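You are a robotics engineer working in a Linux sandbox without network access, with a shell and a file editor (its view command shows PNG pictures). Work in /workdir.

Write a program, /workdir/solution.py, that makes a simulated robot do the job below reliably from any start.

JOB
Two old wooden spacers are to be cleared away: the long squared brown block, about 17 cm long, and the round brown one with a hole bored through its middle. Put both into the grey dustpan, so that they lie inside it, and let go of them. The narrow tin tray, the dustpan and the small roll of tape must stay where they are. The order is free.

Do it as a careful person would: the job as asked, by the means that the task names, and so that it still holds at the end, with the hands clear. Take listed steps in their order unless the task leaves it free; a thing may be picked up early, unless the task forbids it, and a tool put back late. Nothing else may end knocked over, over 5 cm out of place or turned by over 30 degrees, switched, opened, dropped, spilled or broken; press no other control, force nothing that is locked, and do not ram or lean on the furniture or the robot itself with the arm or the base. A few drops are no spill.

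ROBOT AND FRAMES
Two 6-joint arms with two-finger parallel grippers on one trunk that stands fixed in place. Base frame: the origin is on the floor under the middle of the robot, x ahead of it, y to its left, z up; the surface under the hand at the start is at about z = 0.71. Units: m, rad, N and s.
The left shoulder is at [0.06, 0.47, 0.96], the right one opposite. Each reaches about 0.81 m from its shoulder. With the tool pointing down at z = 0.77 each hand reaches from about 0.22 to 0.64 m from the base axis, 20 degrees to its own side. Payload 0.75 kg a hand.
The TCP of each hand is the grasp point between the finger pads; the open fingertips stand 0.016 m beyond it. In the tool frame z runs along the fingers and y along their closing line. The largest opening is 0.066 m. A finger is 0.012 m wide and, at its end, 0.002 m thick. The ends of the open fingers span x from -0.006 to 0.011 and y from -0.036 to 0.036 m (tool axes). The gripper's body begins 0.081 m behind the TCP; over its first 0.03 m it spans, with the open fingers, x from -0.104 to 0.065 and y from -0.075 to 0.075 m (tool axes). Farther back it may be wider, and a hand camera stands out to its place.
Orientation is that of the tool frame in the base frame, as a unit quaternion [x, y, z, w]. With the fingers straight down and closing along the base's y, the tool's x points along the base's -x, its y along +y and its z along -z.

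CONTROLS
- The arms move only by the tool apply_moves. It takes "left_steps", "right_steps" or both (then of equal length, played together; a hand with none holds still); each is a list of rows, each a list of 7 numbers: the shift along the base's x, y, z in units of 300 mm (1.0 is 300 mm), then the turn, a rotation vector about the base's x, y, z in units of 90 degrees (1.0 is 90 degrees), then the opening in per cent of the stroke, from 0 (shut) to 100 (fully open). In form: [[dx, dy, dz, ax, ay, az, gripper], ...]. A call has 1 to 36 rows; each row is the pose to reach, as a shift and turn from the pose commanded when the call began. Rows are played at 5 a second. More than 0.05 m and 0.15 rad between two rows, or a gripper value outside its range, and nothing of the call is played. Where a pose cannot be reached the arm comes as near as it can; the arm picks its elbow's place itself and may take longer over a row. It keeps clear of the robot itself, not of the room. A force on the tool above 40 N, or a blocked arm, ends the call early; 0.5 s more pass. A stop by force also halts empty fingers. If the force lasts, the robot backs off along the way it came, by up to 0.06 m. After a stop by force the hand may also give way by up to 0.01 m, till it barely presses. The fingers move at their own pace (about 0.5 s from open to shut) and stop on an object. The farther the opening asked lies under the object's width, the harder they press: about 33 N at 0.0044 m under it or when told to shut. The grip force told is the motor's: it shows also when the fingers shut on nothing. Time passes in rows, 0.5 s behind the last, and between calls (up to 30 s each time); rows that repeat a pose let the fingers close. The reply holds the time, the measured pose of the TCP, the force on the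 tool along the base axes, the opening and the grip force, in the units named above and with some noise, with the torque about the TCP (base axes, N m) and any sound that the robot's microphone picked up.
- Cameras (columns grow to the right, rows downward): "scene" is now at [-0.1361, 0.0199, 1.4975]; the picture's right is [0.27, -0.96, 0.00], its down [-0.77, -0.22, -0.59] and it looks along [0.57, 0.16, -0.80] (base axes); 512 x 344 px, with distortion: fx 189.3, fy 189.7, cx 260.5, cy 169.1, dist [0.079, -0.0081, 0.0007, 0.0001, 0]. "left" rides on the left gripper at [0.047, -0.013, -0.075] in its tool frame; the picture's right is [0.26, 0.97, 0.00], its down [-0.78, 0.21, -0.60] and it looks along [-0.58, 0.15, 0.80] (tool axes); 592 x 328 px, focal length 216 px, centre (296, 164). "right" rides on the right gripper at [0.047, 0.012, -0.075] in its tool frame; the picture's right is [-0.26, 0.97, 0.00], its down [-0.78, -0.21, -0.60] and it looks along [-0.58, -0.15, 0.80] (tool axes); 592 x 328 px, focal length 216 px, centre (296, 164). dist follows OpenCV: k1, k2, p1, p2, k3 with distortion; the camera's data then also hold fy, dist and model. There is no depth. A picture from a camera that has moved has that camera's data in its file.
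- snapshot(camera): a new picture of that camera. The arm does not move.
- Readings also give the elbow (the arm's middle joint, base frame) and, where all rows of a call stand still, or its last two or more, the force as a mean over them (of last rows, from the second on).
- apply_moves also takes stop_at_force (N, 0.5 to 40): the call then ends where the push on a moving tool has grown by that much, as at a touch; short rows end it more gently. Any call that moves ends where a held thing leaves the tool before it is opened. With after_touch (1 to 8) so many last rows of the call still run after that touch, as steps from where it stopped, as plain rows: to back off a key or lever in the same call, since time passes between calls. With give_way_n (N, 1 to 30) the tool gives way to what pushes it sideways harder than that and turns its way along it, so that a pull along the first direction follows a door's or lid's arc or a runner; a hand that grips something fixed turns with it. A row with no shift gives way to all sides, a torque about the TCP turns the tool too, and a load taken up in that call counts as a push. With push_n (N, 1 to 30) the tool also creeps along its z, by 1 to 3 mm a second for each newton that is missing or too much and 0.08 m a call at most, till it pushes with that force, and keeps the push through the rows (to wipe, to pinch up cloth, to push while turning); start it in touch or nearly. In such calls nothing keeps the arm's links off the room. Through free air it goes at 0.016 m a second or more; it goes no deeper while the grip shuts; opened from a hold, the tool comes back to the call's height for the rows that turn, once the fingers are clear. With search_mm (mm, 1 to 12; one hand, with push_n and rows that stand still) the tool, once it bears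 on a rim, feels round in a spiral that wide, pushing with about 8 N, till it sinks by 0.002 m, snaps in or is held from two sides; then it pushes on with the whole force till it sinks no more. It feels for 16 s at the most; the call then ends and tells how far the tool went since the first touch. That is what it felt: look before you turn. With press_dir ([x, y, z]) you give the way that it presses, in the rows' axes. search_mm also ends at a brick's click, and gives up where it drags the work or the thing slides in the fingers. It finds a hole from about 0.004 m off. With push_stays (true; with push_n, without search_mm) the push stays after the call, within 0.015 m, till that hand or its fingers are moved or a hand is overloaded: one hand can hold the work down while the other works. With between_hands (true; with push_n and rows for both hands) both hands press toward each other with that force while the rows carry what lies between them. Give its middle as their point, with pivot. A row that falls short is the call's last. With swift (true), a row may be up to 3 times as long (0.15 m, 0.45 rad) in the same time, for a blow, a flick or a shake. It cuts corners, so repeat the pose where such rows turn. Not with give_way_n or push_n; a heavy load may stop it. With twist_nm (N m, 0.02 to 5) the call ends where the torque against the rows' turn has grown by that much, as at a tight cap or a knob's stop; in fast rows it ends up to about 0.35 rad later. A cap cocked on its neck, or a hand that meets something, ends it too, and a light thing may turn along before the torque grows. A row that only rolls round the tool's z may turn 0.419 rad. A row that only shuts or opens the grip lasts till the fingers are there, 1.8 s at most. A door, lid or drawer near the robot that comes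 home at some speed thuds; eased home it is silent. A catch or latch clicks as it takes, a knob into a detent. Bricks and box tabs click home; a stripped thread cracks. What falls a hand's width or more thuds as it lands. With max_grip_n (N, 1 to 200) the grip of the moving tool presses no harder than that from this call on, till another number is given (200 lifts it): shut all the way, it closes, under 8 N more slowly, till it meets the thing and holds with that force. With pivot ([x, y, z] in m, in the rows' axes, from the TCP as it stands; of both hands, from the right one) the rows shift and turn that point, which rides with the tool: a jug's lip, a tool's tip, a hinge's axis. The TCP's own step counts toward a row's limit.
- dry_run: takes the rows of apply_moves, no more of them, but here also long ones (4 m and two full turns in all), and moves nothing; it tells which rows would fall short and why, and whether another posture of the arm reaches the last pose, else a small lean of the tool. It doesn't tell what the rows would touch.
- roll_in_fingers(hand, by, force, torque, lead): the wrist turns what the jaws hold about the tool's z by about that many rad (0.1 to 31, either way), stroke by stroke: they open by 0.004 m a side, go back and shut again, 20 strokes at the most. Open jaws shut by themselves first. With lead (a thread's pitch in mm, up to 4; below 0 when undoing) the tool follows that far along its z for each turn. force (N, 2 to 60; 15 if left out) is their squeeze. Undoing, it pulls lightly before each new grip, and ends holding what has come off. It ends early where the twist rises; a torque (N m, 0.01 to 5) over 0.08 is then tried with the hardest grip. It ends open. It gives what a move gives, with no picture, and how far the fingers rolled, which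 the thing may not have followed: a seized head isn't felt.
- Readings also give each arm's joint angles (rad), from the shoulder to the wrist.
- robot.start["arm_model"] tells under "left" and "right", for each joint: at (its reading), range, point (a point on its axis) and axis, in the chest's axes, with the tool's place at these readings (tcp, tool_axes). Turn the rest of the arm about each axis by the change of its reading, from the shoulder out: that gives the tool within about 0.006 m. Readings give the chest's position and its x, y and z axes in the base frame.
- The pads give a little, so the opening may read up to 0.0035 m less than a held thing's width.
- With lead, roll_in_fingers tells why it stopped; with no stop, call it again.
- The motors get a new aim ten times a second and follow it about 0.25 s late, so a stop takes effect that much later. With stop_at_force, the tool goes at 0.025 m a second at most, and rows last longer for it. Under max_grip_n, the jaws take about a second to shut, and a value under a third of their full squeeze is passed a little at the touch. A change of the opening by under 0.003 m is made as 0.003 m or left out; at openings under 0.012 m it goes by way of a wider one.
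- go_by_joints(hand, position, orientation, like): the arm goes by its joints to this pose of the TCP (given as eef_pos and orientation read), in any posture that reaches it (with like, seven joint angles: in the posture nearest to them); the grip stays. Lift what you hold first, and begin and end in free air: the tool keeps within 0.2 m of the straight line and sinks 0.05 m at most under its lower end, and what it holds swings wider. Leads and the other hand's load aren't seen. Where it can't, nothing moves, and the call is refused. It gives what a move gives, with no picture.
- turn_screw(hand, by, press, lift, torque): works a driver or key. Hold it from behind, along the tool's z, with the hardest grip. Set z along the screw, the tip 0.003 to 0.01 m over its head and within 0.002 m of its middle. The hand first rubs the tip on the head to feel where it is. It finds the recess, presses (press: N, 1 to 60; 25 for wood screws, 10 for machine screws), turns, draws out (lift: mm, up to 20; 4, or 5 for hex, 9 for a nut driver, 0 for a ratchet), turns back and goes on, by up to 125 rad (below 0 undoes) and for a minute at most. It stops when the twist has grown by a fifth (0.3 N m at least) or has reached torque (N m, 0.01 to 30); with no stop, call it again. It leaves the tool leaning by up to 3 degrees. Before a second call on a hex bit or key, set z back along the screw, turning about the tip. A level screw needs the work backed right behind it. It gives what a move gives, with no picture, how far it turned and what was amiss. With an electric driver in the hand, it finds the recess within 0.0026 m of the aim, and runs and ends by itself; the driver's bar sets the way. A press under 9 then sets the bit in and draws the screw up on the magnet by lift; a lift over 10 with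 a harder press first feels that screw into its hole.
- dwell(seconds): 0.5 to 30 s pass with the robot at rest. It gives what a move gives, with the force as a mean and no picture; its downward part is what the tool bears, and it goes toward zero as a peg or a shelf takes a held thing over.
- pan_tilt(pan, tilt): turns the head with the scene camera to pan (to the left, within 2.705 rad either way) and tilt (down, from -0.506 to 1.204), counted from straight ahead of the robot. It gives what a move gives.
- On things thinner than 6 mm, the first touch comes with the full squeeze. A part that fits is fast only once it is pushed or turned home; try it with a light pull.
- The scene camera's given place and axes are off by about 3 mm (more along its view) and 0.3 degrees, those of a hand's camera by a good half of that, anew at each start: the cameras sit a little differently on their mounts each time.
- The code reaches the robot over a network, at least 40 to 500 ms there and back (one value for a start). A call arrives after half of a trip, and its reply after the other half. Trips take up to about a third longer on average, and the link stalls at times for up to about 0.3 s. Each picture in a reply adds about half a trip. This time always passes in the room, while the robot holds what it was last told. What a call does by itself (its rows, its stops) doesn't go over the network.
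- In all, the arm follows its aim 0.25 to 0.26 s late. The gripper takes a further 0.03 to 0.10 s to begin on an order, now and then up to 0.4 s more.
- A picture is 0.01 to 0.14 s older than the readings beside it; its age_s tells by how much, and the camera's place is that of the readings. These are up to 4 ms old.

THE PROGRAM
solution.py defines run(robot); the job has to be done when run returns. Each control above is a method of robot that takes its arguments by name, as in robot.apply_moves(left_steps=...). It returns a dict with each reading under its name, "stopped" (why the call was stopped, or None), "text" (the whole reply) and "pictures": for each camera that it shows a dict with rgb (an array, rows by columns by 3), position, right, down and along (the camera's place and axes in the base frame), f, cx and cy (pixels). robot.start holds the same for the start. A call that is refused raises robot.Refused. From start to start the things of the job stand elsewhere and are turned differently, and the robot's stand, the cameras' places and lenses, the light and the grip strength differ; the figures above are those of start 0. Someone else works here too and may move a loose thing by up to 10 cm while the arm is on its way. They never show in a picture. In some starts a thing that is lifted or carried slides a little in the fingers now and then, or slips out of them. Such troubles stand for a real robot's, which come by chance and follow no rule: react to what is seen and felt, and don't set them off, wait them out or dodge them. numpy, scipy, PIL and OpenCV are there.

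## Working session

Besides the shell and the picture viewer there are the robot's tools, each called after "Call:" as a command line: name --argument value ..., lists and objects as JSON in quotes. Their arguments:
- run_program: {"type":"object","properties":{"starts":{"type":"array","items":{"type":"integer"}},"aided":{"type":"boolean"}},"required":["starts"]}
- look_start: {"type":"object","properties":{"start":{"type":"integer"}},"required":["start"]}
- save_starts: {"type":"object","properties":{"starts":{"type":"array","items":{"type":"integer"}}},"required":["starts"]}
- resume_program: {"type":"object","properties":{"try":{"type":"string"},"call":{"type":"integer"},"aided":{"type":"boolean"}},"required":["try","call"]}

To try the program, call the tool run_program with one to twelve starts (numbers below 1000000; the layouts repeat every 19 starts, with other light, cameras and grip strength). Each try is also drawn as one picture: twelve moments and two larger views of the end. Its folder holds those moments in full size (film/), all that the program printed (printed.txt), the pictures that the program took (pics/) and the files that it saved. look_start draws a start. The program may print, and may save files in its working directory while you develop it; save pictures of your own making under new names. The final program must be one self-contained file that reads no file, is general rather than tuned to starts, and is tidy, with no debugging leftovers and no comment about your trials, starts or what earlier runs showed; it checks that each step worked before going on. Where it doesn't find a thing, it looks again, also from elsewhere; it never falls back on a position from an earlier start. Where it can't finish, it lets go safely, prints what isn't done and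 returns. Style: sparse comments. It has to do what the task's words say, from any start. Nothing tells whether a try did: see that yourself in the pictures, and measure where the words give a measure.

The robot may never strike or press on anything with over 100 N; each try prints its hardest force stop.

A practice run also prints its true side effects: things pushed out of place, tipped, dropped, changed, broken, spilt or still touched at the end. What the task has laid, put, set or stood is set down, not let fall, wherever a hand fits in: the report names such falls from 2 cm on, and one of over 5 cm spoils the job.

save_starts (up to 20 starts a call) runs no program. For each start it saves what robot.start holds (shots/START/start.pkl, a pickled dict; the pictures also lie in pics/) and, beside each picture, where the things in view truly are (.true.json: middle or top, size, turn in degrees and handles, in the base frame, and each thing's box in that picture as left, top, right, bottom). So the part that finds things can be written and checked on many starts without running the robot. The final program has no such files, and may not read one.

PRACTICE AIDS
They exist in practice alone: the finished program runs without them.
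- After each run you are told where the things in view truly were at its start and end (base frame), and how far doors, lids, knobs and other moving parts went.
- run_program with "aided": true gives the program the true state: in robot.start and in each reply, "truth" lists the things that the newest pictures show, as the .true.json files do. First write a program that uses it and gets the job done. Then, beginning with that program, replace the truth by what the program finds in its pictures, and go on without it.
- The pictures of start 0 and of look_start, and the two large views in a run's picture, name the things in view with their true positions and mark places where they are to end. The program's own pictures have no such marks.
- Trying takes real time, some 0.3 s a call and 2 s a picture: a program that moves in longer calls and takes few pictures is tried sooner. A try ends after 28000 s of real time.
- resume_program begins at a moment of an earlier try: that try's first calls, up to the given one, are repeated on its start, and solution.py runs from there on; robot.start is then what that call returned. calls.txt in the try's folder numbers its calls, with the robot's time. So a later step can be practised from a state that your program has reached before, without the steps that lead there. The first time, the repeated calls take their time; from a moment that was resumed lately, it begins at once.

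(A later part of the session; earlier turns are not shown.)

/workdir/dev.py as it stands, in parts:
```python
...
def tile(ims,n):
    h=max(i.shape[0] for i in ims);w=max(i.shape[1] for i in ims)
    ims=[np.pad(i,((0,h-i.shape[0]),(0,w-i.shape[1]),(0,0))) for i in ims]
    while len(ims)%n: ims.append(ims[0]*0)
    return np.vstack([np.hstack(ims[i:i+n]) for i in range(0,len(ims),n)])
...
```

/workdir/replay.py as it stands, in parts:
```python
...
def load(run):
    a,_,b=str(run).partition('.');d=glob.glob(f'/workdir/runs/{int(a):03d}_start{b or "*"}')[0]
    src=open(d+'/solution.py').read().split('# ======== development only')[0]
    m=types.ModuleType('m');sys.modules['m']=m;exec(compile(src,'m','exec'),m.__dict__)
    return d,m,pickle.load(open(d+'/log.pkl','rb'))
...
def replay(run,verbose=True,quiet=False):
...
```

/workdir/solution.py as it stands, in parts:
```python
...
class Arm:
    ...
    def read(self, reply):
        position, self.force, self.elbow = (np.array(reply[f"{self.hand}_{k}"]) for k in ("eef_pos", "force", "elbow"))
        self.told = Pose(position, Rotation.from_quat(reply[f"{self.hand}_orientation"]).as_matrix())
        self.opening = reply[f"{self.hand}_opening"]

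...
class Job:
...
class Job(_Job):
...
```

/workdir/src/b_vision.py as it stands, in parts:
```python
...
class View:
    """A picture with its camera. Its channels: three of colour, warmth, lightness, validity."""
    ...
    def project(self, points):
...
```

```bash
cd /workdir && cat > slips2.py <<'EOF'
import glob,pickle,re,numpy as np,sys
for d in sorted(glob.glob('runs/0*_start*')):
    if int(d[5:8])<int(sys.argv[1]): continue
    try: start,log=pickle.load(open(d+'/log.pkl','rb'))
    except Exception: continue
    out=[]
    for h in('left','right'):
        held=None;prev=None
        for n,k,r in log:
            if not isinstance(r,dict) or h+'_opening' not in r: continue
            op=r[h+'_opening'];p=np.array(r[h+'_eef_pos'])
            rows=k.get(h+'_steps')
            if rows is None: continue
            shut=rows[-1][6]==0
            if shut and op>0.028 and held is None: held=(r['t'],p,op)
            elif held and not shut: held=None
            elif held and op<0.02:
                out.append('%s t%.1f dz%d dxy%d'%('W' if 0.04<held[2]<0.048 else 'B',r['t']-held[0],1000*(p-held[1])[2],1000*np.hypot(*(p-held[1])[:2])));held=None
    if out: print(d[5:],' | '.join(out))
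EOF
python3 slips2.py 12
```

```text
012_start1 W t3.7 dz95 dxy2
013_start11 B t2.6 dz60 dxy1 | B t2.9 dz71 dxy2
013_start12 B t3.2 dz72 dxy1
013_start17 W t3.6 dz91 dxy1
013_start9 W t2.9 dz50 dxy1
014_start18 W t3.8 dz95 dxy1
014_start28 B t3.2 dz67 dxy2
014_start52 W t3.2 dz63 dxy1 | W t3.4 dz81 dxy1
014_start9 W t4.0 dz88 dxy2 | W t2.8 dz53 dxy1 | W t9.5 dz120 dxy243
015_start100 W t2.4 dz48 dxy0 | B t3.3 dz87 dxy2 | B t3.6 dz86 dxy4
015_start101 W t3.3 dz90 dxy1 | W t3.3 dz85 dxy2 | W t2.6 dz56 dxy4 | W t3.3 dz87 dxy1 | W t3.0 dz71 dxy4 | W t3.3 dz84 dxy0
015_start107 W t3.3 dz82 dxy0 | W t2.8 dz48 dxy1 | W t3.4 dz87 dxy0 | W t3.2 dz64 dxy2 | B t3.2 dz87 dxy0
015_start108 W t2.8 dz63 dxy4 | W t2.4 dz50 dxy3 | B t3.1 dz88 dxy1 | B t2.7 dz73 dxy0 | B t2.5 dz56 dxy3
015_start109 W t2.7 dz60 dxy0
015_start110 W t2.7 dz54 dxy1
020_start11 W t8.2 dz133 dxy117 | B t2.7 dz66 dxy0 | W t2.9 dz71 dxy4 | W t3.1 dz77 dxy3
020_start12 W t2.6 dz53 dxy3 | B t3.7 dz89 dxy3
020_start2 W t2.7 dz53 dxy0
021_start112 W t3.2 dz73 dxy1
021_start114 W t8.2 dz112 dxy39
021_start122 W t2.7 dz60 dxy1
021_start123 W t3.2 dz78 dxy3 | B t6.9 dz110 dxy139 | B t3.1 dz73 dxy3
022_start0 B t3.8 dz84 dxy4
022_start1 W t2.9 dz70 dxy2 | W t2.5 dz48 dxy1
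022_start11 B t3.4 dz91 dxy0 | B t3.7 dz91 dxy1
022_start2 W t7.8 dz110 dxy2 | B t2.6 dz51 dxy3 | B t2.8 dz59 dxy2 | B t2.9 dz65 dxy3
```

```bash
cd /workdir && cat > v2.py <<'EOF'
import sys,numpy as np,cv2,replay,pickle
from dev import tile
ims=[]
for run,name in [('22.5','wheel'),('22.6','wheel'),('22.11','wheel'),('22.7','offcut'),('22.9','offcut'),('22.8','offcut')]:
    d,m,(start,log)=replay.load(run);seen=0
    for i,(n,k,r) in enumerate(log):
        if n=='snapshot' and k['camera']=='scene' and log[i-1][0]=='pan_tilt':
            t=[t for t in r['truth'] if name in t['name']]
            if t and t[0]['centre'][2]>0.755:
                p=r['pictures']['scene'];v=m.View(p);u=v.project(np.array(t[0]['centre'])).round().astype(int)
                ims.append(cv2.resize(p['rgb'][u[1]-50:u[1]+50,u[0]-66:u[0]+66,::-1],None,fx=4,fy=4,interpolation=cv2.INTER_CUBIC));print(run,i+1,t[0]);break
cv2.imwrite('pics/a.png',tile(ims,3))
EOF
python3 v2.py; cat dev.py
```

```text
22.5 129 {'name': 'bored wood wheel', 'centre': [0.304, 0.178, 0.77], 'size': [0.124, 0.118, 0.06], 'yaw': -100.0, 'tilt': 38, 'foot_top_z': [0.699, 0.841]}
22.6 95 {'name': 'bored wood wheel', 'centre': [0.61, 0.227, 0.771], 'size': [0.124, 0.118, 0.06], 'yaw': -160.0, 'tilt': 41, 'foot_top_z': [0.693, 0.849]}
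22.11 171 {'name': 'bored wood wheel', 'centre': [0.618, -0.106, 0.776], 'size': [0.124, 0.118, 0.06], 'yaw': -103.0, 'tilt': 90, 'foot_top_z': [0.696, 0.856]}
22.7 28 {'name': 'wood offcut', 'centre': [0.48, -0.352, 0.767], 'size': [0.035, 0.17, 0.05], 'yaw': -96.0, 'tilt': 90, 'foot_top_z': [0.75, 0.785]}
22.9 30 {'name': 'wood offcut', 'centre': [0.43, -0.19, 0.763], 'size': [0.035, 0.17, 0.05], 'yaw': 140.0, 'tilt': 90, 'foot_top_z': [0.71, 0.815]}
22.8 26 {'name': 'wood offcut', 'centre': [0.394, -0.069, 0.789], 'size': [0.035, 0.17, 0.05], 'yaw': -164.0, 'tilt': 14, 'foot_top_z': [0.751, 0.828]}
import cv2,numpy as np,pickle,json
from scipy.spatial.transform import Rotation as Rot
def S(s): return pickle.load(open(f'/workdir/shots/{s}/start.pkl','rb'))
def truth(s):
    T={}
    for c in ['scene','left','right']:
        for t in json.load(open(f'/workdir/shots/{s}/pics/000_{c}.true.json'))['things']: T[t['name'].split()[-1]]=t
    return T
def tr(r): return {t['name'].split()[-1]:t for t in r['truth']}
def proj(p,P,pos=None,R=None):
    if R is None: R=np.array([p['right'],p['down'],p['along']])
    if pos is None: pos=p['position']
    c=(np.asarray(P)-pos)@R.T
    x=c[...,0]/c[...,2];y=c[...,1]/c[...,2]
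    if 'dist' in p:
        k1,k2,p1,p2,k3=p['dist'];r2=x*x+y*y;g=1+k1*r2+k2*r2**2+k3*r2**3
        x,y=x*g+2*p1*x*y+p2*(r2+2*x*x),y*g+p1*(r2+2*y*y)+2*p2*x*y
    return np.stack([p['f']*x+p['cx']-.5,p.get('fy',p['f'])*y+p['cy']-.5],-1)
def Rz(a): return Rot.from_euler('z',a,degrees=True).as_matrix()
def tile(ims,n):
    h=max(i.shape[0] for i in ims);w=max(i.shape[1] for i in ims)
    ims=[np.pad(i,((0,h-i.shape[0]),(0,w-i.shape[1]),(0,0))) for i in ims]
    while len(ims)%n: ims.append(ims[0]*0)
    return np.vstack([np.hstack(ims[i:i+n]) for i in range(0,len(ims),n)])
def draw(view,shape,pose,im=None,k=1,col=(0,255,0)):
    import lib
    if im is None: im=cv2.resize(view.rgb[...,::-1].astype('u1'),None,fx=k,fy=k,interpolation=cv2.INTER_CUBIC)
    P,n,c=lib.outline(view,shape,pose)
    uv=view.project(pose(P));ok=view.sample(uv)[:,5]>.99
    for (u,v),o in zip((uv+.5)*k-.5,ok):
        if abs(u)<5000 and abs(v)<5000: cv2.circle(im,(int(round(u)),int(round(v))),1,col if o else (0,0,255),-1)
    return im
def tpose(T,name):
    import lib
    t=T[{'pan':'dustpan','block':'offcut'}.get(name,name)]
    return lib.Pose.level(*t['centre'][:2],0.71 if name=='pan' else t['centre'][2],np.radians(t['yaw']+(90 if name=='block' else 0)))
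```

View /workdir/pics/a.png

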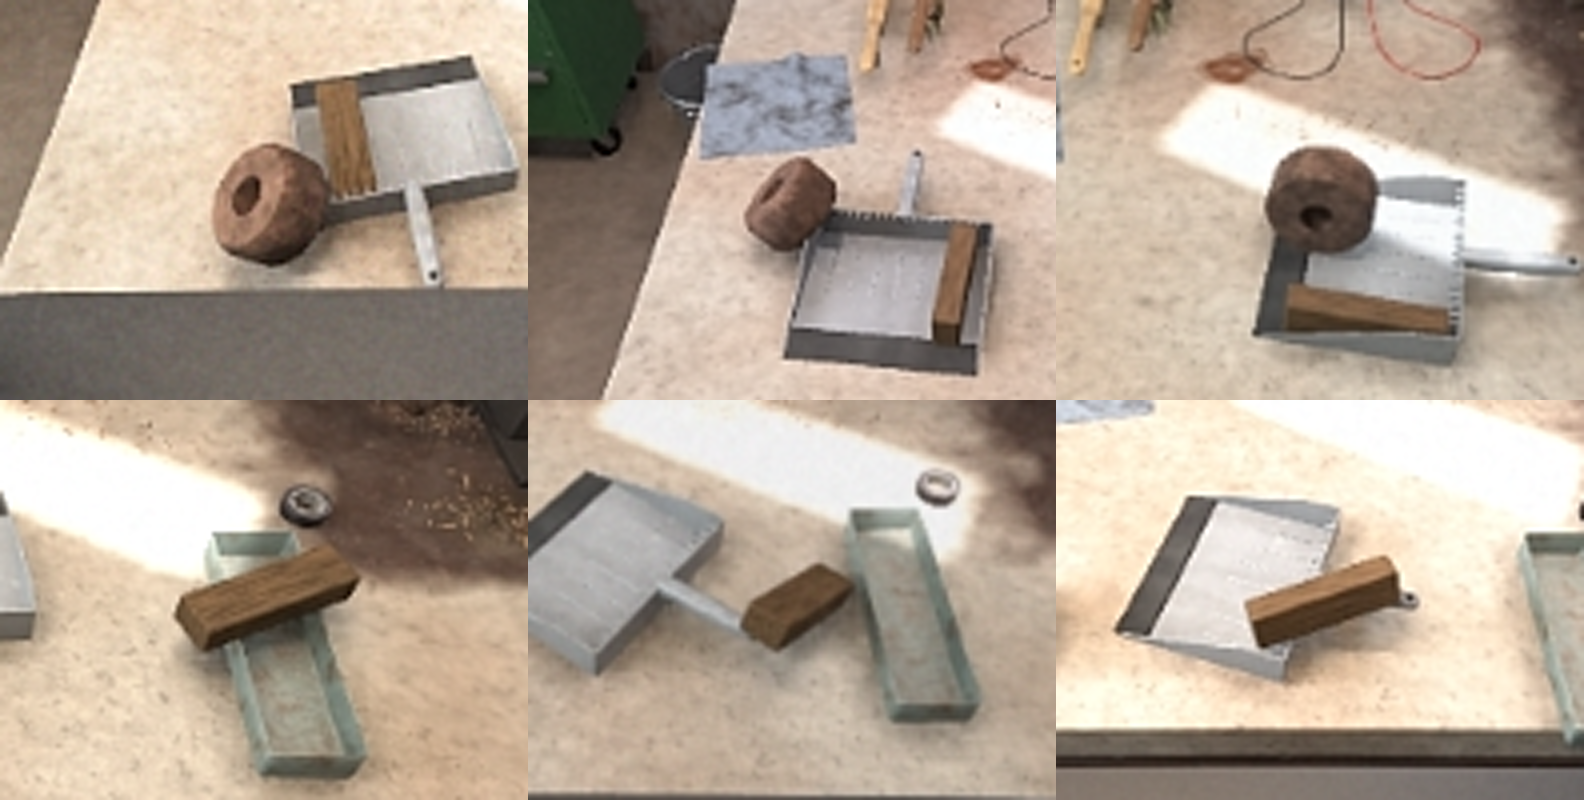

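```bash
cd /workdir && python3 replay.py 22.7 -v 2>&1 | sed -n 28,75p | cut -c1-150 | grep -v "scene [wp]"
```

```text
#25 r let_go/set_jaws at 500,-361,857 cmd 0,0,0 got 0,1,17 F 1,0,-8 M -4.2 op 51.7 r 0.502 | -20,9,-90 y-96 t90 
Traceback (most recent call last):
  File "/workdir/replay.py", line 90, in <module>
    ims,_=replay(sys.argv[1],'-v' in sys.argv)
          ~~~~~~^^^^^^^^^^^^^^^^^^^^^^^^^^^^^^
  File "/workdir/replay.py", line 86, in replay
    try: m.run(robot)
         ~~~~~^^^^^^^
  File "m", line 1087, in run
  File "m", line 1082, in work
  File "m", line 875, in attempt
  File "m", line 1062, in carry_out
  File "m", line 875, in attempt
  File "m", line 1046, in place
  File "m", line 1030, in hover
  File "m", line 1003, in check_grip
  File "m", line 838, in look
KeyError: 'right'
```

View /workdir/pics/a.png

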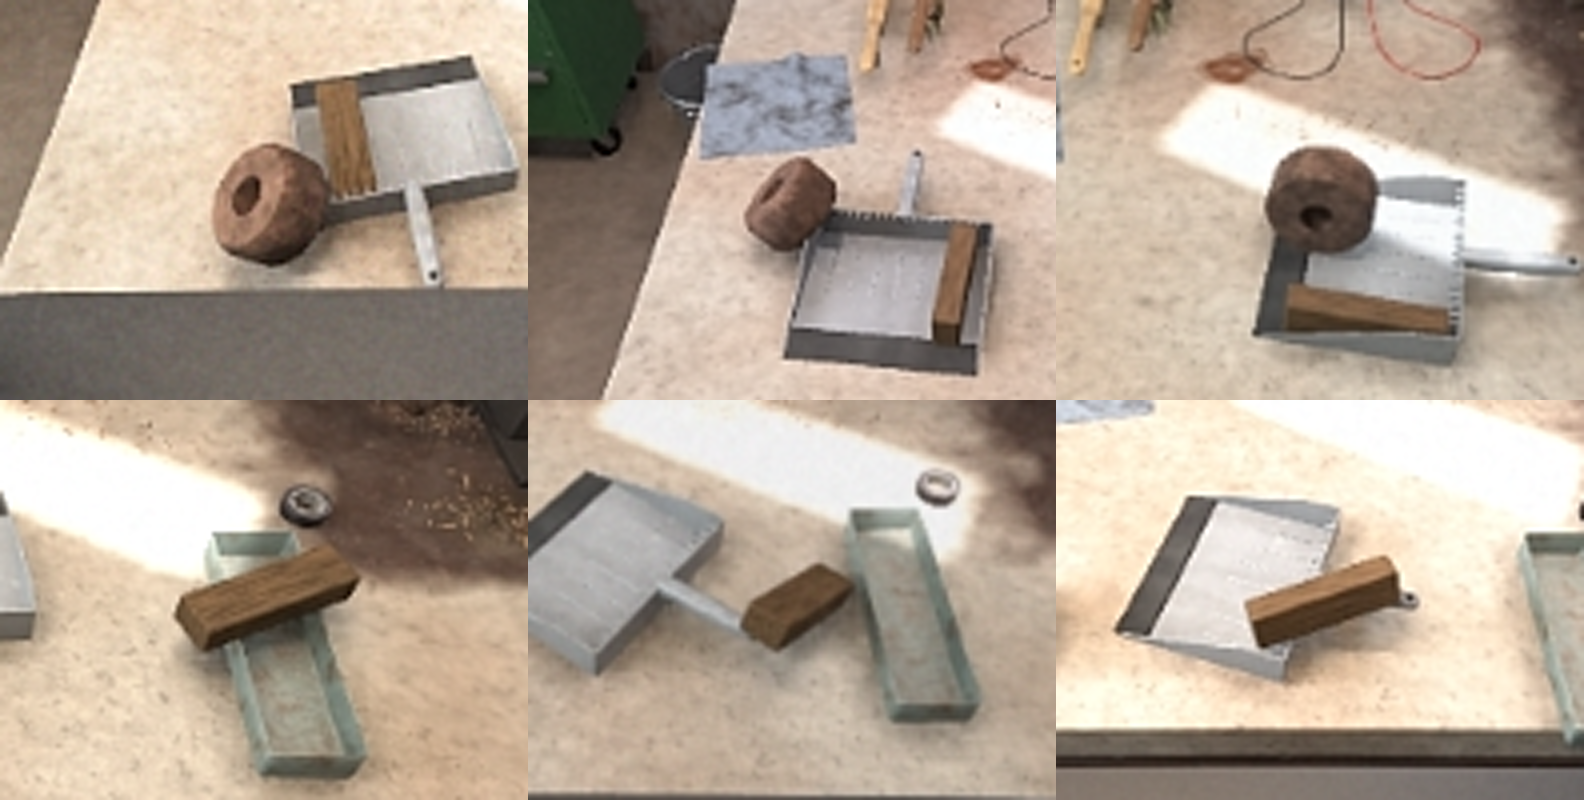

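```bash
cd /workdir && python3 - <<'EOF'
s=open('replay.py').read()
s=s.replace("""    src=open(d+'/solution.py').read().split('# ======== development only')[0]
""","""    full=open(d+'/solution.py').read();src=full.split('# ======== development only')[0]
    if 'class Job(_Job)' in full: src+=full[full.index('# ---- disturbance'):]
""")
open('replay.py','w').write(s)
EOF
python3 replay.py 22.7 -v 2>&1 | sed -n 30,80p | cut -c1-150 | grep -v "scene [wp]"
```

```text
#24 r let_go/set_jaws at 501,-362,840 cmd 0,0,0 got 1,0,0 F -7,-4,4 M 2.4 op 51.7 r 0.499 | -21,10,-73 y-96 t90 
#25 r rise/nudge at 500,-361,857 cmd 3,1,35 got 0,1,17 F 1,0,-8 M -4.2 op 51.7 r 0.502 | -20,9,-90 y-96 t90 
#26 r park/travel at 259,-517,1018 cmd -250,-159,143 got -242,-157,161 F 10,0,2 M -2.2 op 51.7 r 0.326 | 221,165,-251 y-96 t90 
   #28 scene block 510,-369,737 110 q0.65 w0.035
   #28 scene block 516,-372,730 112 q0.96 w0.050
   PLAN block r c=9.9 tilt 20 off [0.007 0.   ] lean 12 reach 0.460>0.546 bend 0.8>0.6 roll 1.9>0.8 at [ 0.045 -0.069]
#29 r grasp/travel at 496,-339,865 cmd 243,180,-153 got 238,178,-153 F -14,-8,2 M 2.2 op 60.7 r 0.466 | -17,-13,-98 y-96 t90 
#30 r grasp/nudge at 508,-347,832 cmd 10,-11,-38 got 11,-8,-33 F 0,1,6 M 2.7 op 60.7 r 0.464 | -28,-5,-65 y-96 t90 
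   #31 sight block q 0.63 seen 0.64 -26,5,-2 rot 1,1,-1 rel -18,-19,-97
   #31 sight block q 0.63 seen 0.69 -28,-10,2 rot 0,1,-1 rel -20,-34,-101
   #31 sight tray q 0.25 seen 0.34 -8,-15,0 rot 0,0,-3 rel -8,-15,0
#32 r grasp/nudge at 482,-369,795 cmd -21,-20,-21 got -25,-22,-37 F 14,6,-5 M -2.5 op 60.7 r 0.433 | -3,17,-28 y-96 t90 
#33 r grasp/nudge at 488,-375,785 cmd 1,-8,-23 got 6,-6,-10 F 0,2,6 M 2.6 op 60.7 r 0.432 | -8,23,-18 y-96 t90 
   #34 sight block q 0.57 seen 0.67 13,-14,3 rot -2,-1,-1 rel 13,-20,-51
#35 r settle/nudge at 496,-386,789 cmd 9,-10,5 got 8,-11,4 F -14,-5,4 M 2.0 op 60.7 r 0.440 | -16,34,-22 y-96 t90 
#36 r advance/nudge at 499,-389,780 cmd 3,-3,-11 got 4,-3,-9 F -8,-1,5 M 2.4 op 60.7 r 0.440 | -18,37,-12 y-109 t90 
#37 r advance/nudge at 500,-392,768 cmd 1,-3,-11 got 1,-3,-11 F -4,0,6 M 2.5 op 60.7 r 0.440 | -19,40,-1 y-96 t90 
#38 r advance/nudge at 501,-394,764 cmd 1,-4,-11 got 1,-2,-5 F -8,2,15 M 6.4 op 61.6 r 0.441 | -20,42,3 y97 t90 
#39 r take/set_jaws at 502,-394,764 cmd 0,0,0 got 1,-1,0 F -9,0,15 M 6.4 op 55.5 r 0.440 | -18,43,4 y96 t90 
#40 r advance/nudge at 503,-395,763 cmd 0,-3,-9 got 1,0,0 F -19,0,28 M 12.0 op 56.7 r 0.441 | -19,43,4 y98 t90 
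#41 r let_go/set_jaws at 507,-394,763 cmd 0,0,0 got 3,1,0 F -16,-1,26 M 11.3 op 62.2 r 0.443 | -22,42,4 y98 t90 
#42 r rise/nudge at 497,-383,802 cmd -1,19,70 got -10,11,38 F 10,2,-8 M -3.9 op 60.7 r 0.440 | -12,31,-35 y-95 t90 
#43 r rise/nudge at 497,-378,811 cmd 3,6,12 got 0,5,10 F 4,1,-8 M -3.7 op 60.7 r 0.443 | -12,26,-44 y-95 t90 
#44 r rise/nudge at 499,-377,860 cmd 0,0,49 got 1,1,48 F 0,0,-8 M -3.8 op 60.7 r 0.451 | -14,25,-93 y-95 t90 
the fingers did not get round the block
#45 r park/travel at 258,-516,1016 cmd -249,-143,140 got -240,-139,156 F 8,-1,-3 M -2.5 op 60.7 r 0.331 | 227,164,-249 y-95 t90 
   #47 scene block 520,-369,737 110 q0.53 w0.035
   #47 scene block 522,-372,730 114 q0.96 w0.050
   PLAN block r c=10.0 tilt 20 off [0.007 0.   ] lean 12 reach 0.490>0.546 bend 1.0>0.6 roll -2.1>0.8 at [ 0.045 -0.069]
#48 r grasp/travel at 534,-407,865 cmd 279,111,-151 got 276,109,-151 F -19,0,1 M 2.0 op 60.7 r 0.514 | -49,55,-98 y-95 t90 
#49 r grasp/nudge at 534,-394,832 cmd -2,14,-37 got 0,13,-33 F 2,-2,6 M 2.6 op 60.7 r 0.504 | -49,42,-64 y-95 t90 
   #50 sight block q 0.51 seen 0.64 -13,2,3 rot 1,1,-2 rel -25,25,-91
   #50 sight block q 0.50 seen 0.57 -20,4,4 rot 1,1,-2 rel -33,27,-98
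   #50 sight tray q 0.33 seen 0.13 -14,-3,0 rot 0,0,-5 rel -14,-3,0
#51 r grasp/nudge at 514,-408,824 cmd -17,-16,-4 got -21,-14,-8 F -17,3,3 M 1.9 op 60.7 r 0.510 | -28,56,-57 y-95 t90 
#52 r grasp/nudge at 514,-398,813 cmd -2,10,-14 got 0,9,-11 F 2,-1,6 M 2.9 op 60.7 r 0.507 | -29,47,-46 y-95 t90 
   #53 sight block q 0.59 seen 0.66 8,-12,-2 rot -2,-2,4 rel -3,7,-50
#54 r let_go/set_jaws at 513,-398,812 cmd 0,0,0 got 0,0,0 F -1,0,4 M 2.1 op 60.7 r 0.508 | -28,46,-45 y-95 t90 
#55 r rise/nudge at 516,-408,825 cmd 9,-12,31 got 3,-10,12 F -3,2,-7 M -3.7 op 60.7 r 0.514 | -31,56,-58 y-95 t90 
#56 r rise/nudge at 517,-408,857 cmd 0,0,35 got 1,-1,32 F 0,1,-8 M -4.4 op 60.7 r 0.518 | -32,56,-90 y-95 t90 
the block is not where it was seen
#57 r park/travel at 259,-521,1021 cmd -267,-112,143 got -258,-113,164 F 12,-2,3 M -2.6 op 60.7 r 0.335 | 226,169,-254 y-95 t90 
   #59 scene block 522,-372,730 114 q0.94 w0.050
   PLAN block r c=10.0 tilt 20 off [0.007 0.   ] lean 12 reach 0.490>0.546 bend 1.0>0.6 roll -2.1>0.8 at [ 0.045 -0.069]
#60 r grasp/travel at 532,-408,863 cmd 278,116,-155 got 272,113,-157 F -19,0,0 M 1.8 op 60.7 r 0.511 | -46,56,-96 y-95 t90 
```

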